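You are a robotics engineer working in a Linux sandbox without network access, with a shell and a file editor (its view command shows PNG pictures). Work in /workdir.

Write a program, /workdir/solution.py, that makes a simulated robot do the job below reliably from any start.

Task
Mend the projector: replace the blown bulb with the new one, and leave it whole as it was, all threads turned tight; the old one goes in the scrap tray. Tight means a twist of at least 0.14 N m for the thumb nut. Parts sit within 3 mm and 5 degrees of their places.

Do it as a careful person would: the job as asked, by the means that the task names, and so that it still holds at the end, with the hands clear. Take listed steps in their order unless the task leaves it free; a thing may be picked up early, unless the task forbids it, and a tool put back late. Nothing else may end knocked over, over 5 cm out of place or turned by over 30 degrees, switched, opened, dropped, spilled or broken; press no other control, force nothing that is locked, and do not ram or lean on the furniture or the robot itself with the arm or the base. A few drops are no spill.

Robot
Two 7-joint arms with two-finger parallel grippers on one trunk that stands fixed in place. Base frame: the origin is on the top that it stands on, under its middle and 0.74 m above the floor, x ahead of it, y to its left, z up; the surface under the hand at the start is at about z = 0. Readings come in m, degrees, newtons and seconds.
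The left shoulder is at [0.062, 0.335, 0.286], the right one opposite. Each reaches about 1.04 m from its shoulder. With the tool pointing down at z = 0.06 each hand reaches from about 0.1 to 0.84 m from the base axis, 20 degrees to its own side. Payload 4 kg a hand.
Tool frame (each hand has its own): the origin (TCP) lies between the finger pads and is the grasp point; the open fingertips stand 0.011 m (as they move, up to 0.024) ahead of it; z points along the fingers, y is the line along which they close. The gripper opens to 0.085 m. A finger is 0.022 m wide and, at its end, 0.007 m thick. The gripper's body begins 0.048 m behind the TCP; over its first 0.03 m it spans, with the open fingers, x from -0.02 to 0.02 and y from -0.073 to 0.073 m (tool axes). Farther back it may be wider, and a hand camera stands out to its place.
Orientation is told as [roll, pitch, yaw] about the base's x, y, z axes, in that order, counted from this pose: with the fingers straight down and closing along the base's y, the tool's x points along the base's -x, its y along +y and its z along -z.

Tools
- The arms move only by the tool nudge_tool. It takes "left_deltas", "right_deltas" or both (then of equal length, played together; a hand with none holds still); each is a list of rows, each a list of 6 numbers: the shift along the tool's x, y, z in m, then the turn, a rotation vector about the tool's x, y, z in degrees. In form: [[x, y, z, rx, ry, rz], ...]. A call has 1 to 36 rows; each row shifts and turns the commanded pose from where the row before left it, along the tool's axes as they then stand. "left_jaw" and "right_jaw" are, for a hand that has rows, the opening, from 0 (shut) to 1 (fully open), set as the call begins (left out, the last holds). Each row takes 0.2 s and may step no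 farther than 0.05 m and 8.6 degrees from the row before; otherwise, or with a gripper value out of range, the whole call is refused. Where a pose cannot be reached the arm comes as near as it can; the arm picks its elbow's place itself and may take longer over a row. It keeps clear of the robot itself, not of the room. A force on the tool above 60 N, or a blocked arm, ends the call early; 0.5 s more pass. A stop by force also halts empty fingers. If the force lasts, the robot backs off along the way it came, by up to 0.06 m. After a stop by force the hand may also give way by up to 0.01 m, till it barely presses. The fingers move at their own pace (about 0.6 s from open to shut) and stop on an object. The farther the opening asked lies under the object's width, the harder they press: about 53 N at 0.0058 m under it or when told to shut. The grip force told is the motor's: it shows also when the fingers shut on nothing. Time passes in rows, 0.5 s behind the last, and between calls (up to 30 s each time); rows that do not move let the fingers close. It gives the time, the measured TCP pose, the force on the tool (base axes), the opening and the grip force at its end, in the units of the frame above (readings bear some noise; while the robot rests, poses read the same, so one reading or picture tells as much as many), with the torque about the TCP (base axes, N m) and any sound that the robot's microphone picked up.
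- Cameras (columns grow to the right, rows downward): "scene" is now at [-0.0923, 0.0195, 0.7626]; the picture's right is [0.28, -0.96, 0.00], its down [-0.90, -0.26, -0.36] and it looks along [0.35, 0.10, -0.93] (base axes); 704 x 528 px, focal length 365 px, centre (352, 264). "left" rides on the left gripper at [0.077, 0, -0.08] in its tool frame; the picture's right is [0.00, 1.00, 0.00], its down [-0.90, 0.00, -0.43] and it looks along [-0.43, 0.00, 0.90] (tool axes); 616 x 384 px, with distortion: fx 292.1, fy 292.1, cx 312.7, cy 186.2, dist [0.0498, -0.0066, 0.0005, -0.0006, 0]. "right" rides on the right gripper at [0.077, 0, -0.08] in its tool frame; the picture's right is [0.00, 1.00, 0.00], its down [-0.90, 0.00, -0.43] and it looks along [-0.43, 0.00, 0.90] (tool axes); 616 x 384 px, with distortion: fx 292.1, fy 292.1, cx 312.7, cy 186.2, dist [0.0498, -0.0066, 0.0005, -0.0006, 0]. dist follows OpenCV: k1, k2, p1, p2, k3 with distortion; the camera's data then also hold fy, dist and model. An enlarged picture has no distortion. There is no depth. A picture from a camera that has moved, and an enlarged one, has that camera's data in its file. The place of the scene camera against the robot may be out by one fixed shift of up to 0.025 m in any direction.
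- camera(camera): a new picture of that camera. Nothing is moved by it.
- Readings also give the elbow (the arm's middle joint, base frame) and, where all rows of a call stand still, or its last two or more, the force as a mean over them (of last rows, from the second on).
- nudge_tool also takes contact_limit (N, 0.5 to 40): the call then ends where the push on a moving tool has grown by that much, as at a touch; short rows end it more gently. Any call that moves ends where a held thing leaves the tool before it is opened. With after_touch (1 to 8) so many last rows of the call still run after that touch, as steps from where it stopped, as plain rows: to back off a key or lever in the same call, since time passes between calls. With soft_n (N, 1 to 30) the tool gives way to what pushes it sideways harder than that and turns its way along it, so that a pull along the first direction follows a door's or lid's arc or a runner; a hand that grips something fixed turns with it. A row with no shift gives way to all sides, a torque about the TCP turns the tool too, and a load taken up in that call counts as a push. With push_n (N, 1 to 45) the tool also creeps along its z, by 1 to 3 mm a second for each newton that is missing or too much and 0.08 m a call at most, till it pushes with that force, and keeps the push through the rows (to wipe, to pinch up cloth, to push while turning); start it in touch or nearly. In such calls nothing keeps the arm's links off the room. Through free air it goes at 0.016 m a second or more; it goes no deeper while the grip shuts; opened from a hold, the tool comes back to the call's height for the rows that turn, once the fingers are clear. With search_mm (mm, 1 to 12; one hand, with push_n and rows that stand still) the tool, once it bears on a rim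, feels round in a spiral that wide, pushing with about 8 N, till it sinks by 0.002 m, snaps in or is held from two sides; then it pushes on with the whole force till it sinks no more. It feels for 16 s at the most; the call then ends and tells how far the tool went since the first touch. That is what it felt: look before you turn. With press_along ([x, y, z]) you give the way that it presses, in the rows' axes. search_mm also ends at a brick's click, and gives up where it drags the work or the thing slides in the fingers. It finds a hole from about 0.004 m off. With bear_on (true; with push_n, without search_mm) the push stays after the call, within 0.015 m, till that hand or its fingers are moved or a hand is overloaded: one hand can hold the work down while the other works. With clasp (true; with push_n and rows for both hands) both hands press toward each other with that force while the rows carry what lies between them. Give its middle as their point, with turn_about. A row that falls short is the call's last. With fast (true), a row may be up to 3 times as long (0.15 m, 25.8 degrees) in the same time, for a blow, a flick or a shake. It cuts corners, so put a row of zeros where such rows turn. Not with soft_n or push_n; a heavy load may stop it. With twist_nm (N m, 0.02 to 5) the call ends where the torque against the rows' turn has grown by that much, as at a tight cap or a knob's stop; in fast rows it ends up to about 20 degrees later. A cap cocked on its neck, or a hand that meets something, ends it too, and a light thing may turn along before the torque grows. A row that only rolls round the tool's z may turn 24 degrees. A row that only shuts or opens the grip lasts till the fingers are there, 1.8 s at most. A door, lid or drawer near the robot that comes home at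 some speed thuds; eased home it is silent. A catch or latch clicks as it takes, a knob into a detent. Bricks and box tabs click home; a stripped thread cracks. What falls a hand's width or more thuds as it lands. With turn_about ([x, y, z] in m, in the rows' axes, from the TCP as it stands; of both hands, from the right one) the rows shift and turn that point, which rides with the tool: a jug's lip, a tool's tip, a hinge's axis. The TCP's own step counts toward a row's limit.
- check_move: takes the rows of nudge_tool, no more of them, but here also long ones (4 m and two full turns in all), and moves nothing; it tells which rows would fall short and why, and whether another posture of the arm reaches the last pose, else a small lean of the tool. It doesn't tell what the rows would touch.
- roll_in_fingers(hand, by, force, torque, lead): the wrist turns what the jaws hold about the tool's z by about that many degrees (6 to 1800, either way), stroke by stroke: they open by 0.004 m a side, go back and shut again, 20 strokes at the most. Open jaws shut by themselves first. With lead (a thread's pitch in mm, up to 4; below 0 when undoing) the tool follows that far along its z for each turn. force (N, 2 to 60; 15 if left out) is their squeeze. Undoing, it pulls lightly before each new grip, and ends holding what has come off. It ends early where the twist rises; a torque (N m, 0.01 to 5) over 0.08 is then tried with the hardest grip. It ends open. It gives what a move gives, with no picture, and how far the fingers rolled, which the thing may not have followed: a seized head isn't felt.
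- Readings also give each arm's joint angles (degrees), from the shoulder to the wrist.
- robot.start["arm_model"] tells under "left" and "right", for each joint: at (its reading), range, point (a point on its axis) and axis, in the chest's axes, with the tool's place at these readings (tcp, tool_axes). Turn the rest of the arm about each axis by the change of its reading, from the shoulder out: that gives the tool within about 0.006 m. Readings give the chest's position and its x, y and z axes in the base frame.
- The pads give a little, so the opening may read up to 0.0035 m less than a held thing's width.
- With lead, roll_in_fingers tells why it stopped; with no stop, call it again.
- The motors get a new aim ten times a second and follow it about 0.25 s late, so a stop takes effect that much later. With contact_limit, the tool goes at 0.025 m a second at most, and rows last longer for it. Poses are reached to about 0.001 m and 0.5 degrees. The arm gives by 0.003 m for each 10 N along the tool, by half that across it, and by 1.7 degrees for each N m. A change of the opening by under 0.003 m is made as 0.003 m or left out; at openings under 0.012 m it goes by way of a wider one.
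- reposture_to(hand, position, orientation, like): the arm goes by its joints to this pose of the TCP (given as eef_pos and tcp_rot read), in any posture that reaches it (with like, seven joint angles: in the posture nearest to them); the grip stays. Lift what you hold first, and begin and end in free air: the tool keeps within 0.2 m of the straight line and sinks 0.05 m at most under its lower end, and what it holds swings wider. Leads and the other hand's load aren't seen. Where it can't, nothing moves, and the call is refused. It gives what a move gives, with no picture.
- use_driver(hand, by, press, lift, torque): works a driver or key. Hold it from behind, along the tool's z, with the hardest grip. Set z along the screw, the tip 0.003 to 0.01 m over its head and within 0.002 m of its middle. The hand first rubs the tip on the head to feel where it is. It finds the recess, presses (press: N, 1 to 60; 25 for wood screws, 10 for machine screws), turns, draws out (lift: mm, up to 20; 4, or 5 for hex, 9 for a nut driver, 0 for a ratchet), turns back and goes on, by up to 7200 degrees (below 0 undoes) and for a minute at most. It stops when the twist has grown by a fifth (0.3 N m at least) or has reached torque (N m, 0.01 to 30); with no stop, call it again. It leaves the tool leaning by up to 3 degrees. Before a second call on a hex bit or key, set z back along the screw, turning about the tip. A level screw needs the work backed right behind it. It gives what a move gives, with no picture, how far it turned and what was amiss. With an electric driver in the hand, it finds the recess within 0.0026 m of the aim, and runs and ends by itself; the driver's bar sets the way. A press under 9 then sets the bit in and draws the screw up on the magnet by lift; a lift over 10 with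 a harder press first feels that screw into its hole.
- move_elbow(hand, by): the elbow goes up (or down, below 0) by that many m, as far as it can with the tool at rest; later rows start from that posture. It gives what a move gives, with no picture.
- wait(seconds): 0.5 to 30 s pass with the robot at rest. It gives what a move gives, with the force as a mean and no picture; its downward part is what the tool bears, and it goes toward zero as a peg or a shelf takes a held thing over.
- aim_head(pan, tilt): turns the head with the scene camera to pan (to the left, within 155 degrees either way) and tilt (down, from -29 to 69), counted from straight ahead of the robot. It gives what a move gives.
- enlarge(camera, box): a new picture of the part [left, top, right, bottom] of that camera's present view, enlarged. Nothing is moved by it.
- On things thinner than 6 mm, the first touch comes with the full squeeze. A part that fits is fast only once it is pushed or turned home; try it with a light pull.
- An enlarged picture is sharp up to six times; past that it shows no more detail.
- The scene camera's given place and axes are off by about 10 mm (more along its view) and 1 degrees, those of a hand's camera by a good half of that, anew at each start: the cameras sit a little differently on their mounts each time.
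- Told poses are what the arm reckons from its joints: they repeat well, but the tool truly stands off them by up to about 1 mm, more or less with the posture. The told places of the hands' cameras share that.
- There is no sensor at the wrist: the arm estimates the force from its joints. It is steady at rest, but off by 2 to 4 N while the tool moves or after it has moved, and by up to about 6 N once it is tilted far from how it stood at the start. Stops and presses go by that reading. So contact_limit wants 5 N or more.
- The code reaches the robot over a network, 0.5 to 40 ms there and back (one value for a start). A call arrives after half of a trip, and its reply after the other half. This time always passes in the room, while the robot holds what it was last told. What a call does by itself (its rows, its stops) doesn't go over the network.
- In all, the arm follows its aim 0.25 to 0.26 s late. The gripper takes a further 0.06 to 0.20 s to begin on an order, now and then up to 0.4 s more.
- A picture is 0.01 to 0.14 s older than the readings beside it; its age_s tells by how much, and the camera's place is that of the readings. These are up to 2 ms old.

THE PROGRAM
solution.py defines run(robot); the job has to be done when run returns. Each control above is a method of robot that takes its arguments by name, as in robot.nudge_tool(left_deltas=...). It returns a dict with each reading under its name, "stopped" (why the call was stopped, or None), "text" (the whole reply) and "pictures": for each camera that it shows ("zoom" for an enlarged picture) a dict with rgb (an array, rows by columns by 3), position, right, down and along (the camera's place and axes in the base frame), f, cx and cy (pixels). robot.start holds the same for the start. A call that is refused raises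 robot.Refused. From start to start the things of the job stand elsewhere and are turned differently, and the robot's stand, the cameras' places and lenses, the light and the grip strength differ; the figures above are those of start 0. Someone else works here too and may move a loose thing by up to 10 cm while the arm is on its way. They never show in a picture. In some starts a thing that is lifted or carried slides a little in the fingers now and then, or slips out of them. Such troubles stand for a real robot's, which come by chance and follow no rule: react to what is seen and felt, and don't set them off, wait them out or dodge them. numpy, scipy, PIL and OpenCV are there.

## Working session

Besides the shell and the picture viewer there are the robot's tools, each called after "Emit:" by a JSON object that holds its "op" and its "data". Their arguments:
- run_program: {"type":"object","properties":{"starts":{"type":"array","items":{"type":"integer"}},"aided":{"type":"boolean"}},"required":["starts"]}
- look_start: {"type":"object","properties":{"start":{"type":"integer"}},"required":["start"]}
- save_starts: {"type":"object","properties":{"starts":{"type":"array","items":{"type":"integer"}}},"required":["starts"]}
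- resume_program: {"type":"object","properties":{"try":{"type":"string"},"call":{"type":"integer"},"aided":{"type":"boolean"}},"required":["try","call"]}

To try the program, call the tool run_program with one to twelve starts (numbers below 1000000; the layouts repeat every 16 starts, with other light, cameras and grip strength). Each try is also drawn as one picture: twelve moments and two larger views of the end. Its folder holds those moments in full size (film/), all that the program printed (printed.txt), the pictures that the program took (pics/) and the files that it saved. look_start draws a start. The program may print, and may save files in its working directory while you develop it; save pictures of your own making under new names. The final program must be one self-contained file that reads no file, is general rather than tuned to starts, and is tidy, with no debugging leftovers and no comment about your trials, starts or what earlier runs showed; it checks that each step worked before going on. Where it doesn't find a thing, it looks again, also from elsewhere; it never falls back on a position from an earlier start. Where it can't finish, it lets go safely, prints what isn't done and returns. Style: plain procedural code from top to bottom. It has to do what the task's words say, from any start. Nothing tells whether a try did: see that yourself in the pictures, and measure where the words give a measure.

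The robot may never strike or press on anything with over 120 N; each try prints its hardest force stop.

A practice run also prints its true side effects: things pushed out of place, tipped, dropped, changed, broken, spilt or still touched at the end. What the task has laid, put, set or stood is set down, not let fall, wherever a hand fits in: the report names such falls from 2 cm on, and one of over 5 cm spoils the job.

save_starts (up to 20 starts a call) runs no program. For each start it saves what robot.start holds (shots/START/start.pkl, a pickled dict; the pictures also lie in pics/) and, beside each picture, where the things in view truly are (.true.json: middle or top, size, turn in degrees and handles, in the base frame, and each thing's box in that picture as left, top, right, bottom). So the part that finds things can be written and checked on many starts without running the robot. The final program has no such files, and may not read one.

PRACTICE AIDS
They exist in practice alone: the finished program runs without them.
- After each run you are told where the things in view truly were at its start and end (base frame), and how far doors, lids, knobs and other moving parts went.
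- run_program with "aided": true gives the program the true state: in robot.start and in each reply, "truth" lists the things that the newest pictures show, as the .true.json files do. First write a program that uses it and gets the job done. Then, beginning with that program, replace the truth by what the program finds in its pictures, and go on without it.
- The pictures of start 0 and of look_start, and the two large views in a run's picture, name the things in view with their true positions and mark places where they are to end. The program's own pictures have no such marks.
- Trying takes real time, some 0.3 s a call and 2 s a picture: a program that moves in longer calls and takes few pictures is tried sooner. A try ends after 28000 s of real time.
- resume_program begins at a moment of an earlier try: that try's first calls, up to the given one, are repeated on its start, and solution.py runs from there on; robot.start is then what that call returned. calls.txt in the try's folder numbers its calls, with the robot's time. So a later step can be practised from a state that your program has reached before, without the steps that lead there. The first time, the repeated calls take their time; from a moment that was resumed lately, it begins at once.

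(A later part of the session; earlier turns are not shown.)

```bash
cd /workdir && ls -la . dev && cat dev/a_motion.py
```

```text
.:
total 44
drwxr-xr-x  7 agent agent  4096 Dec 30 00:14 .
drwxr-xr-x 22 root  root   4096 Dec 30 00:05 ..
drwxr-xr-x  2 agent agent  4096 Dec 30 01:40 dev
-rw-r--r--  1 agent agent   632 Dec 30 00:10 mont.py
drwxr-xr-x  2 agent agent  4096 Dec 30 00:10 pics
drwxr-xr-x 28 agent agent  4096 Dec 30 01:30 runs
drwxr-xr-x 18 agent agent  4096 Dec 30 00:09 shots
-rw-r--r--  1 agent agent 12186 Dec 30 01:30 solution.py
drwxr-xr-x  3 agent agent  4096 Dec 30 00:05 start0

dev:
total 148
drwxr-xr-x 2 agent agent  4096 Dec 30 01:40 .
drwxr-xr-x 7 agent agent  4096 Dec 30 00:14 ..
-rw-r--r-- 1 agent agent  9806 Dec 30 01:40 a_motion.py
-rw-r--r-- 1 agent agent  1641 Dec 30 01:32 b0_view.py
-rw-r--r-- 1 agent agent  3056 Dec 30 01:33 b1_fit.py
-rw-r--r-- 1 agent agent  5897 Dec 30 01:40 b_things.py
-rw-r--r-- 1 agent agent 11588 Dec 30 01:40 c_sight.py
-rw-r--r-- 1 agent agent  2214 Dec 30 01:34 cal.pkl
-rw-r--r-- 1 agent agent  1049 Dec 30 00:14 e1.py
-rw-r--r-- 1 agent agent  1095 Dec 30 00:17 e2.py
-rw-r--r-- 1 agent agent  1753 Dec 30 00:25 e3.py
-rw-r--r-- 1 agent agent  1492 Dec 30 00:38 e4.py
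-rw-r--r-- 1 agent agent   806 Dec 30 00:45 e5.py
-rw-r--r-- 1 agent agent  1105 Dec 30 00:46 e6.py
-rw-r--r-- 1 agent agent  2124 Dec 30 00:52 e7.py
-rw-r--r-- 1 agent agent  1076 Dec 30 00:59 e8.py
-rw-r--r-- 1 agent agent   919 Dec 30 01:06 geo.py
-rw-r--r-- 1 agent agent  1433 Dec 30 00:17 kin0.py
-rw-r--r-- 1 agent agent  2189 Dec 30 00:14 lib0.py
-rw-r--r-- 1 agent agent  1931 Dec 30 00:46 lib1.py
-rw-r--r-- 1 agent agent   176 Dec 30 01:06 m0.npy
-rw-r--r-- 1 agent agent  2683 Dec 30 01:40 off.py
-rw-r--r-- 1 agent agent   854 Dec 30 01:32 t1.py
-rw-r--r-- 1 agent agent  3093 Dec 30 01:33 t2.py
-rw-r--r-- 1 agent agent  1609 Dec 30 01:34 t3.py
-rw-r--r-- 1 agent agent   929 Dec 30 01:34 t4.py
-rw-r--r-- 1 agent agent  1164 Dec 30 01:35 t5.py
-rw-r--r-- 1 agent agent  1550 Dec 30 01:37 t6.py
-rw-r--r-- 1 agent agent   654 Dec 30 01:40 t7.py
-rw-r--r-- 1 agent agent  1079 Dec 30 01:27 t_fk.py
-rw-r--r-- 1 agent agent   573 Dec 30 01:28 t_ik.py
-rw-r--r-- 1 agent agent  2300 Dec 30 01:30 x_collect.py
"""Mend the projector: nuts off, hood off, old bulb to the tray, new bulb in, hood on, nuts tight.

Lengths are in m, angles in degrees, and poses are 4 x 4 matrices in the base frame.
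A step that goes wrong raises RuntimeError; it is then begun again from a fresh look.
"""
import itertools

import cv2
import numpy as np
from scipy.optimize import least_squares
from scipy.spatial.transform import Rotation

# ----------------------------------------------------------------------------- poses

FINGERS_DOWN = np.diag([1.0, -1.0, -1.0, 1.0])
HALF_TURN = np.diag([-1.0, -1.0, 1.0, 1.0])


def shift(x=0.0, y=0.0, z=0.0):
    pose = np.eye(4)
    pose[:3, 3] = x, y, z
    return pose


def turn(axis, degrees):
    i, j = {"x": (1, 2), "y": (2, 0), "z": (0, 1)}[axis]
    cos, sin = np.cos(np.radians(degrees)), np.sin(np.radians(degrees))
    pose = np.eye(4)
    pose[i, i], pose[i, j], pose[j, i], pose[j, j] = cos, -sin, sin, cos
    return pose


def step(row):
    """The pose change of a row: a shift, then a rotation vector."""
    pose = shift(*row[:3])
    pose[:3, :3] = cv2.Rodrigues(np.radians(np.array(row[3:], float)))[0]
    return pose


def row_between(first, second):
    change = np.linalg.inv(first) @ second
    return np.r_[change[:3, 3], Rotation.from_matrix(change[:3, :3]).as_rotvec(degrees=True)]


def apply(pose, points):
    return np.asarray(points) @ pose[:3, :3].T + pose[:3, 3]


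def bearing(vector):
    return np.degrees(np.arctan2(vector[1], vector[0]))


def distance(first, second):
    return np.linalg.norm(first[:3, 3] - second[:3, 3])


def raised(pose, height):
    return shift(z=height) @ pose


def tool_pose(point, heading, lean=0.0):
    """Fingers down at a point, the camera toward the heading; a lean above 0 lowers the camera."""
    return shift(*point) @ turn("z", heading) @ turn("y", lean) @ FINGERS_DOWN


# ----------------------------------------------------------------------------- the arms

SIDE = {"left": 1, "right": -1}
UPPER_ARM, FOREARM, WRIST_TO_TCP = 0.421, 0.3145, 0.3095
JOINT_LIMITS = np.array([170, 120, 170, 142, 170, 113, 170])
FULL_OPENING = 0.085

rig = {}
things = {}


def shoulder(hand):
    return np.array([0.06, 0.33 * SIDE[hand], 0.286])


def other(hand):
    return "left" if hand == "right" else "right"


def outward(hand, point):
    """The heading at which the last joint is in the middle of its range."""
    return bearing(np.asarray(point)[:2] - shoulder(hand)[:2])


def links(hand, joints):
    """Elbow, wrist and tool pose at these joint angles."""
    side = SIDE[hand]
    elbow = (shift(*shoulder(hand)) @ turn("z", -side * joints[0]) @ turn("y", joints[1])
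             @ shift(z=UPPER_ARM))
    wrist = elbow @ turn("z", side * joints[2]) @ turn("y", joints[3]) @ shift(z=FOREARM)
    tool = (wrist @ turn("z", side * joints[4]) @ turn("y", joints[5]) @ turn("z", side * joints[6])
            @ shift(z=WRIST_TO_TCP) @ HALF_TURN)
    return elbow[:3, 3], wrist[:3, 3], tool


def posture(hand, pose, like=np.zeros(7)):
    """Joint angles for a tool pose with the elbow straight up, or None if it is out of reach."""
    span = pose[:3, 3] - WRIST_TO_TCP * pose[:3, 2] - shoulder(hand)
    length = np.linalg.norm(span)
    if not 0.2 < length < UPPER_ARM + FOREARM - 0.015 or np.hypot(span[0], span[1]) < 0.1:
        return None
    bend = np.arccos((length ** 2 - UPPER_ARM ** 2 - FOREARM ** 2) / (2 * UPPER_ARM * FOREARM))
    tip = np.arccos(span[2] / length) - np.arcsin(FOREARM * np.sin(bend) / length)
    swing, tip, bend = bearing(span), np.degrees(tip), np.degrees(bend)
    hand_turn = (turn("z", swing) @ turn("y", tip + bend)).T @ pose @ HALF_TURN
    options = []
    for flip in (0, 180):
        roll = (bearing(hand_turn[:3, 2]) + flip + 180) % 360 - 180
        rest = turn("z", -roll) @ hand_turn
        pitch = np.degrees(np.arctan2(rest[0, 2], rest[2, 2]))
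        spin = bearing((turn("y", -pitch) @ rest)[:3, 0])
        side = SIDE[hand]
        joints = np.array([-side * swing, tip, 0, bend, side * roll, pitch, side * spin])
        if abs(swing) < 125 and (np.abs(joints) < JOINT_LIMITS).all():
            options.append(joints)
    return min(options, key=lambda q: abs(q[4]) + 0.5 * abs(q[4] - like[4]), default=None)


def fingertip(width):
    """How far the fingertips stand ahead of the TCP at this opening."""
    return np.sqrt(0.0572 ** 2 - (width / 2 - 0.005) ** 2) - 0.0328


def finger_balls(width):
    """Balls (x, y, z, radius) in the tool frame that cover both fingers."""
    pad, tip = width / 2, fingertip(width)
    quarter = [(0.0075, pad + 0.0035, tip - 0.0035, 0.005), (0.0075, pad + 0.0035, tip - 0.012, 0.005),
               (0.0075, pad + 0.005, tip - 0.022, 0.007), (0.0065, pad + 0.01, tip - 0.036, 0.011),
               (0.0065, pad + 0.0255, tip - 0.051, 0.011), (0.013, pad + 0.006, tip - 0.048, 0.011),
               (0.005, pad / 2 + 0.04, -0.056, 0.016), (0.004, 0.054, -0.078, 0.02)]
    return np.array([(a * x, b * y, z, r) for x, y, z, r in quarter for a in (1, -1) for b in (1, -1)])


HAND_BALLS = np.array([
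    (0, 0.02, -0.073, 0.029), (0, -0.02, -0.073, 0.029), (0, 0, -0.11, 0.048), (0, 0, -0.15, 0.052),
    (-0.04, 0, -0.107, 0.033), (0.072, 0.01, -0.092, 0.031), (0.072, -0.01, -0.092, 0.031),
    (0.048, 0.025, -0.175, 0.036), (0.048, -0.025, -0.175, 0.036), (0, 0, -0.2, 0.058),
    (0, 0, -0.25, 0.06), (0, 0, -0.31, 0.068)])
MAST_BALLS = np.array([(-0.01 - 0.105 * t, 0, 0.13 + 0.47 * t, 0.03) for t in np.linspace(-0.1, 1.1, 20)]
                      + [(-0.11, 0, 0.76, 0.1)])
NO_BALLS = np.zeros((0, 4))


def placed(pose, balls):
    return np.c_[apply(pose, balls[:, :3]), balls[:, 3]]


def rod(start, end, radius, count):
    return np.c_[np.linspace(start, end, count), np.full(count, radius)]


def column_balls(hand):
    return rod(shoulder(hand) * [1, 1, 0], shoulder(hand), 0.056, 8)


def arm_balls(hand, joints):
    elbow, wrist, _ = links(hand, joints)
    return np.r_[rod(shoulder(hand), elbow, 0.068, 8), rod(elbow, wrist, 0.064, 6)]


def robot_balls(hand):
    """Balls that cover one whole arm as it stands."""
    gripper = np.r_[HAND_BALLS, finger_balls(reading(hand, "gripper_width"))]
    return np.r_[column_balls(hand), arm_balls(hand, reading(hand, "joint angles")),
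                 placed(measured(hand), gripper)]


# ----------------------------------------------------------------------------- commands


def command(name, **arguments):
    reply = getattr(rig["robot"], name)(**arguments)
    if "clock" in reply:
        rig["now"] = reply
    return reply


def reading(hand, name):
    return np.array(rig["now"][hand + "_" + name])


def measured(hand):
    pose = shift(*reading(hand, "eef_pos"))
    angles = Rotation.from_euler("xyz", reading(hand, "tcp_rot"), degrees=True)
    pose[:3, :3] = angles.as_matrix() @ np.diag([-1.0, 1.0, -1.0])
    return pose


def aim(hand):
    """The pose that the hand was last told to take."""
    return rig["aim"][hand]


def rows_through(hand, poses):
    """Rows from the present aim through these poses, as finely rounded as the robot takes them."""
    rows, at = [], aim(hand)
    for pose in poses:
        row = row_between(at, pose)
        rows.append(np.r_[row[:3].round(4), row[3:].round(1)].tolist())
        at = at @ step(rows[-1])
    return rows, at


def stopped_as_asked(hand, reply):
    """True for a stop by a touch or a twist that was asked for; any other stop is a trouble."""
    why = reply["stopped"] or ("out of reach" if "out of reach" in reply["text"] else None)
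    if why:
        rig["aim"][hand] = measured(hand)
        if "asked" not in why:
            raise RuntimeError("the %s hand stopped: %s" % (hand, why))
    return bool(why)


def play(hand, poses, width=None, **limits):
    """Move through the poses, a row each. Returns whether one of the limits ended the move."""
    for first in range(0, len(poses), 36):
        rows, end = rows_through(hand, poses[first:first + 36])
        arguments = {hand + "_deltas": rows, **limits}
        if width is not None:
            arguments[hand + "_jaw"] = float(np.clip(width / FULL_OPENING, 0, 1))
        reply = command("nudge_tool", **arguments)
        rig["aim"][hand] = end
        if stopped_as_asked(hand, reply):
            return True
    return False


def line(first, second, stride=0.03, sweep=8.0):
    row = row_between(first, second)
    count = int(np.ceil(max(1, np.linalg.norm(row[:3]) / stride, np.linalg.norm(row[3:]) / sweep)))
    return [first @ step(row * (i + 1) / count) for i in range(count)]


def move(hand, pose, width=None, stride=0.03, **limits):
    return play(hand, line(aim(hand), pose, stride), width, **limits)


def set_jaws(hand, width):
    play(hand, [aim(hand)], width)
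    return float(reading(hand, "gripper_width"))


def spin(hand, degrees, advance=0.0, width=None, per_row=12.0, **limits):
    """Turn about the tool's z while advancing along it; the jaws are set before the turn."""
    count = int(np.ceil(abs(degrees) / per_row))
    parts = np.arange(0 if width is not None else 1, count + 1) / count
    poses = [aim(hand) @ shift(z=advance * part) @ turn("z", degrees * part) for part in parts]
    return play(hand, poses, width, **limits)


def reposture(hand, pose, joints):
    """Go to a pose by the joints. Returns False if the robot refuses."""
    angles = Rotation.from_matrix(pose[:3, :3] @ np.diag([-1.0, 1.0, -1.0])).as_euler("xyz", degrees=True)
    try:
        reply = command("reposture_to", hand=hand, position=pose[:3, 3].round(4).tolist(),
                        orientation=angles.round(2).tolist(), like=joints.round(1).tolist())
    except rig["robot"].Refused:
        return False
    rig["aim"][hand] = pose
    stopped_as_asked(hand, reply)
    return True
```

```bash
cd /workdir && cat dev/b_things.py && cat dev/c_sight.py
```

```text
# ----------------------------------------------------------------------------- the things
# A shape has a frame at its middle, z along its axis (the projector's is on the table under the
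# hood, x toward the lens). Its "parts" are convex coloured pieces to find it by, "details" serve
# the last steps of a fit, and "blocks" are the boxes that the robot has to keep clear of.


def box(x, y, z):
    return np.array(list(itertools.product(x, y, z)), float)


def turned(*profile, x=0.0):
    """The points of a round part about a vertical axis, from pairs of radius and height."""
    angles = np.linspace(0, 2 * np.pi, 24, endpoint=False)
    return np.array([(x + r * np.cos(a), r * np.sin(a), z) for r, z in profile for a in angles])


def solid(half, parts, details=(), **more):
    blocks = np.array([[(-h, h) for h in half]])
    return {"half": half, "parts": parts, "details": list(details), "blocks": blocks, **more}


DECK, HOOD_TOP, POST_TOP, SOCKET_TOP, TRAY_FLOOR = 0.078, 0.148, 0.159, 0.092, 0.004
PITCH = 0.001
BULB_BASE = (turned((0.0097, -0.03), (0.0097, -0.0115)), "brass")
BULB_GLASS = turned((0.0105, -0.0115), (0.0125, -0.007), (0.0125, 0.0205))
BULB_CAP = turned((0.0125, 0.0205), (0.0122, 0.0235), (0.009, 0.0275), (0.003, 0.03))
BULB = {"width": 0.025, "pinch": 0.011, "waist": 0.007, "opening": 0.042, "round": True}
TRAY_OUTLINE = np.concatenate([turned((0.011, 0.014), (0.006, -0.014)) + corner
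                               for corner in box((-0.054, 0.054), (-0.039, 0.039), (0,))])

NUT = solid((0.011, 0.011, 0.0075), [(turned((0.0107, -0.0075), (0.0107, 0.007)), "brass")],
            [(turned((0.0033, 0.0068)), "dark")],
            width=0.0218, pinch=0.0065, waist=0.0, opening=0.038, round=True)
NEW_BULB = solid((0.0125, 0.0125, 0.03), [(BULB_CAP, "blue"), BULB_BASE, (BULB_GLASS, "grey")], **BULB)
OLD_BULB = solid((0.0125, 0.0125, 0.03), [BULB_BASE, (np.r_[BULB_GLASS, BULB_CAP], "dark")], **BULB)
HOOD = solid((0.052, 0.027, 0.035), [(box((-0.052, 0.052), (-0.027, 0.027), (-0.035, 0.035)), "teal")],
             [(box((x - 0.0017, x + 0.0017), (-0.0164, 0.0164), (0.0354,)), "slot")
              for x in 0.0015 + 0.0097 * np.arange(-2.5, 3)],
             width=0.054, pinch=0.027, opening=0.072, round=False)
HOLDER = solid((0.025, 0.025, 0.009), [(box((-0.025, 0.025), (-0.025, 0.025), (-0.009, 0.009)), "brass")],
               round=False)
TRAY = solid((0.065, 0.05, 0.014), [(TRAY_OUTLINE, "red")], round=False, blocks=np.array([
    [(-0.065, -0.057), (-0.05, 0.05), (-0.014, 0.014)], [(0.057, 0.065), (-0.05, 0.05), (-0.014, 0.014)],
    [(-0.065, 0.065), (-0.05, -0.042), (-0.014, 0.014)], [(-0.065, 0.065), (0.042, 0.05), (-0.014, 0.014)]]))
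PROJECTOR = {
    "parts": [(box((-0.0812, -0.0628), (0.0478, 0.0606), (0.080, 0.083)), "red"),
              (box((-0.094, 0.141), (-0.074, 0.074), (0, DECK - 0.001)), "grey")],
    "details": [], "round": False,
    "blocks": np.array([
        [(-0.095, 0.142), (-0.075, 0.075), (0, DECK)], [(0.1, 0.108), (-0.07, 0.07), (0, 0.137)],
        [(0.108, 0.193), (-0.036, 0.036), (0.07, 0.146)], [(-0.084, -0.06), (0.046, 0.062), (0, 0.088)],
        [(0.0425, 0.0475), (0.0175, 0.0225), (0, POST_TOP)],
        [(-0.0475, -0.0425), (-0.0225, -0.0175), (0, POST_TOP)],
        [(0.019, 0.027), (-0.017, 0.017), (0, 0.13)], [(-0.04, -0.03), (-0.017, 0.017), (0, 0.13)]])}
SOCKET_RING = (turned((0.0158, DECK), (0.0158, SOCKET_TOP - 0.001), x=-0.008), "light")
MAST_BLOCKS = np.array([[(-0.055, 0.055), (-0.055, 0.055), (0, 0.06)], [(-0.1, 0.072), (-0.03, 0.03), (0, 0.115)]])

SHAPES = {"projector": PROJECTOR, "hood": HOOD, "front nut": NUT, "rear nut": NUT, "old bulb": OLD_BULB,
          "new bulb": NEW_BULB, "tray": TRAY, "holder": HOLDER}
HOMES = {"hood": shift(0, 0, 0.113), "front nut": shift(0.0452, 0.0201, 0.1555),
         "rear nut": shift(-0.0452, -0.0201, 0.1555), "old bulb": shift(-0.008, 0, 0.108),
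         "new bulb": shift(-0.008, 0, 0.108)}

where = {}
mounted = set()


def home(name):
    return where["projector"] @ HOMES[name]


def upright(pose):
    return pose[2, 2] > 0.8


def hull_points(name):
    return np.concatenate([points for points, _ in SHAPES[name]["parts"]])


def pieces(name, kind):
    """The parts or details of a thing; the projector's take in what is mounted on it in sight."""
    own = list(SHAPES[name][kind])
    if name == "projector":
        riders = [rider for rider in ("hood", "front nut", "rear nut") if rider in mounted]
        own = [(apply(HOMES[rider], points), colour)
               for rider in riders for points, colour in SHAPES[rider][kind]] + own
        if kind == "details" and "hood" not in mounted:
            own.append(SOCKET_RING)
    return own


def within(name, point, half_x, half_y, middle=0.0):
    if name not in where:
        return False
    x, y, _ = apply(np.linalg.inv(where[name]), point)
    return abs(x - middle) < half_x and abs(y) < half_y


def ground(name, point):
    """The height of the surface on which a loose thing would rest at a point."""
    if name in ("projector", "tray", "holder"):
        return 0.0
    if name != "hood" and within("hood", point, 0.052, 0.027):
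        return where["hood"][2, 3] + HOOD["half"][2]
    if within("projector", point, 0.118, 0.075, 0.0235):
        return DECK
    return TRAY_FLOOR if within("tray", point, 0.06, 0.045) else 0.0


def resting_poses(name):
    """The ways in which a thing can rest with its middle over the origin."""
    shape = SHAPES[name]
    if name == "projector":
        return [turn("z", yaw) for yaw in range(0, 360, 10)]
    standing = shift(z=shape["half"][2])
    if not shape["round"]:
        return [turn("z", yaw) @ standing for yaw in range(0, 360 if name == "hood" else 180, 15)]
    lying = shift(z=shape["half"][0]) @ turn("y", 90)
    return [standing] + [turn("z", yaw) @ lying for yaw in range(0, 360, 20)]


# ----------------------------------------------------------------------------- pictures

CONTRAST = {"teal": 0.2, "slot": 0.12, "red": 0.25, "brass": 0.2, "blue": 0.15, "grey": 0.12, "dark": 0.2,
            "light": 0.15}


def make_view(camera, picture):
    """A picture as maps of how much each pixel has of each colour, and which pixels count as that colour."""
    mount = shift(*picture["position"])
    mount[:3, :3] = np.array([picture["right"], picture["down"], picture["along"]]).T
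    r, g, b = cv2.split(np.log(cv2.GaussianBlur(picture["rgb"].astype(np.float32), (0, 0), 0.8) + 10))
    red, yellow, light, teal = r - g, (r + g) / 2 - b, (r + g + b) / 3, (g + b) / 2 - r
    brass = np.maximum(yellow, 12 * (r - np.log(238)))
    woody = (red > 0.09) & (red < 0.36) & (yellow > 0.25) & (yellow < 0.72) & (yellow > red)
    usual = np.percentile(yellow[woody], 60) if woody.mean() > 0.05 else 0.46
    masks = {"teal": (red < -0.13) & (yellow < 0.03) & (red < 1.25 * yellow),
             "blue": (yellow < -0.13) & (red < -0.08) & (red >= 1.25 * yellow),
             "brass": (brass > 0.78) & (red < 0.5), "red": (red > 0.5) & (yellow < red + 0.1),
             "grey": (np.abs(red) < 0.14) & (np.abs(yellow - 0.05) < 0.25),
             "dark": (light < 4.05) & (np.abs(red) < 0.2) & (np.abs(yellow) < 0.3),
             "wood": woody & (yellow > usual - 0.16)}
    return {"camera": camera, "mount": mount, "size": np.array(r.shape[::-1]), "focal": picture["f"],
            "centre": np.array([picture["cx"], picture["cy"]]),
            "dist": np.array(picture.get("dist", np.zeros(5)), float), "masks": masks,
            "teal": teal, "slot": -teal, "red": red, "brass": brass, "blue": -yellow,
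            "grey": -np.abs(yellow), "dark": -light, "light": light}


def look(camera):
    return make_view(camera, command("camera", camera=camera)["pictures"][camera])


def look_closer(view, point, times):
    """An enlarged picture about a point, from the camera of a view that has just been taken."""
    half = view["size"] / times / 2
    middle = np.clip(project(view, point)[0], half, view["size"] - half)
    edges = np.r_[middle - half, middle + half].round().astype(int).tolist()
    return make_view(view["camera"], command("enlarge", camera=view["camera"], box=edges)["pictures"]["zoom"])


def camera_pose(view):
    return view["mount"] @ step(rig["camera error"][view["camera"]])


def project(view, points):
    """The pixels of points; those behind the camera land far outside the picture."""
    pose = camera_pose(view)
    local = (np.atleast_2d(points) - pose[:3, 3]) @ pose[:3, :3]
    x, y = np.clip(local[:, :2] / np.maximum(local[:, 2:], 1e-3), -2.5, 2.5).T
    k1, k2, p1, p2, k3 = view["dist"]
    r2 = x * x + y * y
    gain = 1 + r2 * (k1 + r2 * (k2 + r2 * k3))
    bent = np.c_[x * gain + 2 * p1 * x * y + p2 * (r2 + 2 * x * x),
                 y * gain + 2 * p2 * x * y + p1 * (r2 + 2 * y * y)]
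    return bent * view["focal"] + view["centre"]


def point_seen(view, pixel, height):
    """The point at a given height that shows at a pixel, or None."""
    flat = ((np.asarray(pixel) - view["centre"]) / view["focal"]).reshape(1, 1, 2)
    pose = camera_pose(view)
    ray = pose[:3, :3] @ np.r_[cv2.undistortPoints(flat, np.eye(3), view["dist"]).ravel(), 1]
    if ray[2] > -0.15 or pose[2, 3] < height + 0.02:
        return None
    return pose[:3, 3] + ray * (height - pose[2, 3]) / ray[2]


def sample(image, pixels):
    grid = np.asarray(pixels, np.float32)
    return cv2.remap(image, grid[..., 0], grid[..., 1], cv2.INTER_LINEAR, borderMode=cv2.BORDER_REPLICATE)


def inside(view, pixels):
    return ((pixels > 2) & (pixels < view["size"] - 3)).all(axis=-1)


def paint(canvas, pixels, value):
    hull = cv2.convexHull(np.round(pixels * 8).astype(np.int32))
    cv2.fillConvexPoly(canvas, hull, int(value), cv2.LINE_8, 3)


# ----------------------------------------------------------------------------- fitting shapes to edges


def outline(view, points):
    """Points along the outline of a convex part in a picture, with their outward directions there."""
    pixels = project(view, points)
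    hull = cv2.convexHull(pixels.astype(np.float32), returnPoints=False).ravel()
    sides = pixels[np.roll(hull, -1)] - pixels[hull]
    lengths = np.linalg.norm(sides, axis=1) + 1e-9
    ends = np.cumsum(lengths)
    count = int(np.clip(ends[-1] / 3, 12, 120))
    along = (np.arange(count) + 0.5) * ends[-1] / count
    side = np.searchsorted(ends, along)
    share = ((ends[side] - along) / lengths[side])[:, None]
    spots = points[hull[side]] * share + points[np.roll(hull, -1)[side]] * (1 - share)
    return spots, sides[side][:, ::-1] * [1, -1] / lengths[side, None]


def find_edges(view, name, pose, reach):
    """Seek the edges of a thing across its outlines, as far as reach.

    Each row holds a point of the thing, the direction across the outline there, and how far
    along that direction the edge lies in the picture."""
    parts = pieces(name, "parts") + (pieces(name, "details") if reach < 0.0035 else [])
    found = []
    for points, colour in parts:
        spots, normals = outline(view, apply(pose, points))
        pixels = project(view, spots)
        depth = np.linalg.norm(camera_pose(view)[:3, 3] - spots.mean(axis=0))
        span = float(np.clip(reach * view["focal"] / depth, 2.5, 40))
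        offsets = np.arange(-np.ceil(span) - 1.5, np.ceil(span) + 2, 0.5)
        profiles = sample(view[colour], pixels[:, None] + offsets[:, None] * normals[:, None])
        drop, offsets = (profiles[:, :-6] - profiles[:, 6:]) / CONTRAST[colour], offsets[3:-3]
        peaks = (drop[:, 1:-1] >= drop[:, :-2]) & (drop[:, 1:-1] > drop[:, 2:]) & (drop[:, 1:-1] > 1)
        merit = (1 + 0.2 * drop) * (1 - 0.4 * (offsets / np.ceil(span)) ** 2)
        best = np.argmax(merit[:, 1:-1] * peaks, axis=1) + 1
        before, top, after = (drop[np.arange(len(best)), best + k] for k in (-1, 0, 1))
        at = offsets[best] + 0.25 * (after - before) / np.maximum(2 * top - before - after, 1e-6)
        rows = np.c_[apply(np.linalg.inv(pose), spots), normals, (pixels * normals).sum(axis=1) + at]
        found.append(rows[peaks.any(axis=1) & inside(view, pixels)])
    return np.concatenate(found)


def misses(view, edges, pose, reach):
    """How far the outlines lie from the edges found, with wild ones weighed down."""
    if not len(edges):
        return np.zeros(0)
    off = (project(view, apply(pose, edges[:, :3])) * edges[:, 3:5]).sum(axis=1) - edges[:, 5]
    return np.sign(off) * np.sqrt(np.log1p((off / max(0.5, 300 * reach)) ** 2))


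def fit(view, name, pose, frame, spread, reaches=(0.008, 0.005, 0.003, 0.0015)):
    """Move a thing onto its edges in a picture. Spread tells how far it may be off along and
    about each axis of the frame; where that is zero, it stays."""
    free = np.flatnonzero(spread)
    local = np.linalg.inv(frame) @ pose

    def changed(amounts):
        row = np.zeros(6)
        row[free] = amounts * np.array(spread)[free]
        return frame @ step(row) @ local

    amounts = np.zeros(len(free))
    for reach in reaches:
        edges = find_edges(view, name, changed(amounts), reach)
        amounts = least_squares(lambda x: np.r_[misses(view, edges, changed(x), reach), x], amounts,
                                diff_step=None, xtol=1e-4, ftol=1e-5).x
    return changed(amounts)


def fit_resting(view, name, pose):
    turns = 0 if SHAPES[name]["round"] and upright(pose) else 10
    return fit(view, name, pose, shift(*pose[:3, 3]), (0.01, 0.01, 0, 0, 0, turns))


# ----------------------------------------------------------------------------- finding things


def likeness(view, name, pose):
    """How well the colours in a picture match a thing at this pose, from 0 to 1."""
    parts = [(apply(pose, points), colour) for points, colour in pieces(name, "parts")]
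    eye = camera_pose(view)[:3, 3]
    parts.sort(key=lambda part: -np.linalg.norm(part[0].mean(axis=0) - eye))
    pixels = [project(view, points) for points, _ in parts]
    low, high = np.concatenate(pixels).min(axis=0), np.concatenate(pixels).max(axis=0)
    margin = 2 + min(0.3 * (high - low).min(), 20)
    low = np.clip(low - margin, 0, view["size"]).astype(int)
    high = np.clip(high + margin, 0, view["size"]).astype(int)
    if (high - low).min() < 4:
        return 0.0
    window = np.s_[low[1]:high[1], low[0]:high[0]]
    colours = sorted({colour for _, colour in parts})
    labels = np.zeros((high - low)[::-1], np.uint8)
    for corners, (_, colour) in zip(pixels, parts):
        paint(labels, corners - low, colours.index(colour) + 1)
    total = weights = 0.0
    for label, colour in enumerate(colours, 1):
        drawn, seen = labels == label, view["masks"][colour][window]
        weight = min(drawn.sum() / (0.03 * max((labels > 0).sum(), 1)), 1)
        either = drawn if colour in ("grey", "dark") else drawn | seen
        total += weight * (drawn & seen).sum() / max(either.sum(), 1)
        weights += weight
    shown = inside(view, np.concatenate(pixels)).mean()
    around = view["masks"]["wood"][window][labels == 0]
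    on_table = name != "projector" and ground(name, pose[:3, 3]) == 0
    setting = min(1, 0.4 + 2 * around.mean()) if on_table and len(around) else 1
    return total / max(weights, 1e-6) * min(1, 0.3 + 1.4 * shown) * setting


def taken(name, pose):
    """Whether a pose is out of the robot's reach, or another thing is known to be there."""
    if min(np.linalg.norm(pose[:2, 3] - shoulder(hand)[:2]) for hand in SIDE) > 0.7:
        return True
    for neighbour, at in where.items():
        if neighbour not in (name, "projector", "tray", "hood") and SHAPES[name]["round"]:
            ends = apply(at, [(0, 0, z * SHAPES[neighbour]["half"][2]) for z in (-0.7, 0, 0.7)])
            if np.linalg.norm(ends - pose[:3, 3], axis=1).min() < SHAPES[neighbour]["half"][0] + 0.006:
                return True
    return any(distance(pose, wrong) < 0.025 for wrong in rig["false leads"].get(name, []))


def guesses(view, name):
    """Poses in which a thing would explain one of the patches of its leading colour."""
    points, colour = pieces(name, "parts")[0]
    _, _, stats, middles = cv2.connectedComponentsWithStats(view["masks"][colour].astype(np.uint8))
    patches = sorted(zip(stats[1:, cv2.CC_STAT_AREA], middles[1:].tolist()), reverse=True)[:25]
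    for (area, pixel), level in itertools.product(patches, (0.0, TRAY_FLOOR, DECK, HOOD_TOP, 2 * HOOD["half"][2])):
        for rest in resting_poses(name):
            lead = apply(rest, points.mean(axis=0))
            point = point_seen(view, pixel, level + lead[2])
            if point is None:
                break
            pose = shift(*(point - lead)) @ rest
            if abs(ground(name, pose[:3, 3]) - level) > 0.002:
                continue
            full = cv2.contourArea(cv2.convexHull(project(view, apply(pose, points)).astype(np.float32)))
            if not 0.08 * full < area < 2.5 * full + 10:
                break
            if not taken(name, pose):
                yield pose


def find(views, name):
    """The best match for a thing in these pictures, as its likeness and pose."""
    best = (0.0, None)
    for view in views:
        rated = sorted(((likeness(view, name, pose), pose) for pose in guesses(view, name)), key=lambda x: -x[0])
        for _, pose in rated[:4]:
            pose = fit_resting(view, name, pose)
            best = max(best, (likeness(view, name, pose), pose), key=lambda x: x[0])
    return best
```

```bash
cd /workdir && cat dev/off.py && cat dev/t7.py && cat dev/t2.py && cat dev/x_collect.py
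```

```text
import json,glob,os,re,pickle,sys,time
def loadpic(path):
    path=path.replace('.png','').replace('.json','')
    j=json.load(open(path+'.json')); j['rgb']=cv2.imread(path+'.png')[...,::-1].copy(); return j
def loadview(path,cam=None):
    p=loadpic(path); cam=cam or re.search(r'_(left|right|scene|zoom)',os.path.basename(path)).group(1)
    v=make_view(cam,p); v['bgr']=p['rgb'][...,::-1].copy(); v['path']=path; return v
def reset():
    rig['camera error']={c:np.zeros(6) for c in('left','right','scene')}; rig['false leads']={}; where.clear(); mounted.clear(); mounted.update(('hood','front nut','rear nut','old bulb'))
reset()
TRUE={}
for s in range(16):
    T={}
    for f in glob.glob(f'/workdir/shots/{s}/pics/*.true.json'):
        for t in json.load(open(f))['things']: T[t['name']]=t
    TRUE[s]=T
TRAYS={0:(.249,.281,-81),1:(.161,-.178,95),2:(.064,-.166,99),3:(.276,.303,-79),4:(.211,.302,-66),5:(.214,-.192,82),6:(.307,.287,-82),7:(.272,-.321,96),8:(.23,-.156,116),9:(.272,-.173,87),10:(.125,-.179,117),11:(.085,-.185,96),12:(.202,.254,-93),13:(.198,-.143,103),14:(.228,-.203,64),15:(.26,.287,-101)}
RUNS=sorted(glob.glob('/workdir/runs/01[23]_start*'),key=lambda r:int(r.split('start')[-1])%16)
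def startno(r): return int(r.split('start')[-1])
def pics(r): return sorted(p for p in glob.glob(r+'/pics/*.png') if '/000_' not in p)
def true_projector(s):
    t=TRUE[s%16]['lamp hood']; return shift(t['centre'][0],t['centre'][1],0)@turn('z',t['yaw']+180)
def true_world(s):
    b=TRUE[s%16]['new bulb']; t=TRAYS[s%16]; P=true_projector(s)
    return {'projector':P,'new bulb':shift(*b['centre'][:2],.0125)@turn('z',b['yaw']+180)@turn('y',90),'tray':shift(t[0],t[1],.014)@turn('z',t[2]),'holder':P@shift(-.21,.01,.009)}
def rectify(v,T,z,ur,vr,res):
    u,w=np.meshgrid(np.arange(*ur,res),np.arange(vr[1],vr[0],-res))
    px=project(v,apply(T,np.c_[u.ravel(),w.ravel(),np.full(u.size,z)])).reshape(*u.shape,2)
    return sample(v['bgr'],px)
def tile(ims,cols):
    H=max(i.shape[0] for i in ims);W=max(i.shape[1] for i in ims); rows=(len(ims)+cols-1)//cols
    M=np.zeros((rows*H,cols*W,3),np.uint8)
    for k,i in enumerate(ims):
        r,c=divmod(k,cols); M[r*H:r*H+i.shape[0],c*W:c*W+i.shape[1]]=i
    return M
def overlay(v,name,pose,im=None,k=1):
    if im is None: im=cv2.resize(v['bgr'],None,fx=k,fy=k)
    for pts,_ in pieces(name,'parts')+pieces(name,'details'):
        for u in project(v,outline(v,apply(pose,pts))[0]): cv2.circle(im,tuple(int(round((a+.5)*k-.5)) for a in u),0 if k==1 else 1,(255,0,255),-1)
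    return im
def yawof(P): return bearing(P[:3,0]) if upright(P) else bearing(P[:3,2])
np.set_printoptions(precision=4,suppress=True,linewidth=160)
for f in ('a_motion','b_things','c_sight','off'): exec(open(f'/workdir/dev/{f}.py').read())
for r in RUNS:
    reset(); s=startno(r); W=true_world(s); V=[loadview(p) for p in pics(r)[:3]]; line_=f'{s:3d}'; t=time.time()
    for name in('projector','tray','holder','new bulb'):
        line_+=f' | {name[:6]}'; best=(0,None)
        for v in V:
            sc,p=find([v],name)
            if sc>best[0]: best=(sc,p)
            line_+=' %.2f'%sc+('(%3.0f,%3.0f)'%(distance(p,W[name])*1e3,(yawof(p)-yawof(W[name])+180)%360-180) if p is not None else '         ')
        if best[1] is not None: where[name]=best[1]
    print(line_,'%.1fs'%(time.time()-t))
for f in ('a_motion','b0_view','b1_fit','off'): exec(open(f'/workdir/dev/{f}.py').read())
import pickle
D0=dict(hl=.052,hw=.027,sc=.0015,sp=.0096,sw=.0021,sl=.017,sz=.148,nr=.011,nz=.163,hr=.0039,nu=.045,nv=.02,su=-.072,sv=.054,sa=.0085,sb=.005,swz=.086)
def model(d):
    P=[(box((-d['hl'],d['hl']),(-d['hw'],d['hw']),(.078,.148)),'teal',.2)]
    for i in range(6):
        u=d['sc']+(i-2.5)*d['sp']; P.append((box((u-d['sw'],u+d['sw']),(-d['sl'],d['sl']),(d['sz'],)),'teal',-.12))
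    for s in(1,-1):
        P.append((turned([(d['nr'],d['nz'])],s*d['nu'],s*d['nv']),'brass',.2))
        P.append((turned([(d['hr'],d['nz'])],s*d['nu'],s*d['nv']),'light',-.2))
    P.append((box((d['su']-d['sa'],d['su']+d['sa']),(d['sv']-d['sb'],d['sv']+d['sb']),(.082,d['swz'])),'red',.25))
    return P
def calib(views,T,P):
    cam=views[0]['camera']; x=np.zeros(9)
    for reach in(.018,.012,.006,.003,.0015,.001):
        pose=T@step([x[6],x[7],0,0,0,x[8]]); rig['camera error'][cam]=x[:6].copy()
        E=[find_edges(v,P if reach<.005 else P[:1],pose,reach) for v in views]
        def res(x):
            rig['camera error'][cam]=x[:6].copy(); pose=T@step([x[6],x[7],0,0,0,x[8]])
            m=np.concatenate([misses(v,e,pose) for v,e in zip(views,E)]); s=max(.5,reach*300)
            return np.r_[np.sign(m)*np.sqrt(np.log1p((m/s)**2)),x[:6]/[.006,.006,.006,.6,.6,.6],x[8]/.05]
        r=least_squares(res,x,x_scale=[.001]*3+[.3]*3+[.001,.001,.5]); x=r.x; res(x)
    pose=T@step([x[6],x[7],0,0,0,x[8]]); f=np.concatenate([misses(v,e,pose) for v,e in zip(views,E)])
    return x,(np.abs(f)<1).sum()/sum(e[3] for e in E),np.median(np.abs(f))
if __name__=='__main__':
  data=[]
  for r in RUNS:
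    ps=pics(r)[3:8]
    if len(ps)==5: data.append((r,[loadview(p) for p in ps],true_projector(startno(r))))
  d=dict(D0)
  for it in range(4):
    P=model(d); out={}; obs=[]
    for r,V,T in data:
        reset(); x,q,med=calib(V,T,P); out[r]=(V[0]['camera'],x)
        if it in(0,3): print(r[-8:],(x*[1e3,1e3,1e3,1,1,1,1e3,1e3,1]).round(2),round(q,2),round(med,2))
        pose=T@step([x[6],x[7],0,0,0,x[8]])
        for v in V:
            for k,part in enumerate(P):
                e=find_edges(v,[part],pose,.0015)
                if len(e[0]):
                    # barycentric weights for parameter derivatives
                    A=np.c_[part[0],np.ones(len(part[0]))]; Wt=np.c_[e[0],np.ones(len(e[0]))]@np.linalg.pinv(A,rcond=1e-9)
                    obs.append((v,x[:6].copy(),pose,k,Wt,e))
    keys=list(d)
    def res(y):
        Q=model(dict(zip(keys,y))); o=[]
        for v,c,pose,k,Wt,e in obs:
            rig['camera error'][v['camera']]=c; o.append(misses(v,(Wt@Q[k][0],e[1],e[2],0),pose))
        return np.concatenate(o)
    y0=np.array([d[k] for k in keys]); f0=res(y0); J=np.array([(res(y0+1e-4*np.eye(len(keys))[i])-f0)/1e-4 for i in range(len(keys))]).T
    y=least_squares(lambda dy:f0+J@dy,np.zeros(len(keys)),loss='cauchy',f_scale=.5,x_scale=.001).x+y0
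    d=dict(zip(keys,y)); print({k:round(float(v)*1e3,2) for k,v in d.items()})
  pickle.dump(out,open('dev/cal.pkl','wb'))
def tr(reply, name):
    return [t for t in reply['truth'] if t['name'] == name]
def note(hand, tag):
    return
    print(tag, rig['now']['clock'], hand, reading(hand,'eef_pos'), reading(hand,'tcp_rot'), reading(hand,'joint angles').astype(int), 'err', (row_between(aim(hand), measured(hand))*[1e3,1e3,1e3,1,1,1]).round(1))
def run(robot):
    import json
    rig.update(robot=robot, now=robot.start)
    rig['aim'] = {h: measured(h) for h in SIDE}
    for h in SIDE:
        p = park_pose(h)
        print(reposture(h, p, posture(h, p))); note(h, 'park')
    command('aim_head', pan=0, tilt=69)
    T = {}
    for c in ('scene', 'left', 'right'):
        r = command('camera', camera=c)
        for t in r['truth']: T[t['name']] = t
    print({k: v.get('centre') for k, v in T.items()})
    hood = np.array(T['lamp hood']['centre'])
    main = 'left' if hood[1] < -0.025 else 'right'
    def hop(h, p):
        top = max(p[2,3], 0.34)
        move(h, raised(aim(h), top - aim(h)[2,3]))
        b = raised(p, top - p[2,3])
        q = posture(h, b)
        if q is None or posture(h,p) is None: print('no ik'); return False
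        if not reposture(h, b, q): print('refused'); return False
        note(h,'hop')
        move(h, p); note(h, 'hover'); return True
    for h in (main,):
        c = [hood[0], hood[1], 0.235]
        if hop(h, tool_pose(c, outward(h, c) + 120)):
            command('camera', camera=h)
            for k in range(2):
                spin(h, 120); note(h, 'spin'); command('camera', camera=h)
            move(h, raised(aim(h), 0.08)); command('camera', camera=h)
            spin(h, -180); command('camera', camera=h)
        for name, z in (('new bulb', 0.16), ('scrap tray', 0.2)):
            if name in T:
                c = np.array(T[name]['centre']); c[2] = z
                if np.linalg.norm(c[:2] - shoulder(other(h))[:2]) < 0.17 or np.linalg.norm(c[:2]) < 0.17 or np.linalg.norm(c[:2]-hood[:2])<0.16: c[2] = 0.22
                if np.linalg.norm(c[:2] - shoulder(other(h))[:2]) < 0.13: continue
                try:
                    if hop(h, tool_pose(c, outward(h, c) + (150 if name == 'new bulb' else 0)*SIDE[h]*-1)):
                        command('camera', camera=h)
                except RuntimeError as e: print(e)
        hop(h, park_pose(h))
```

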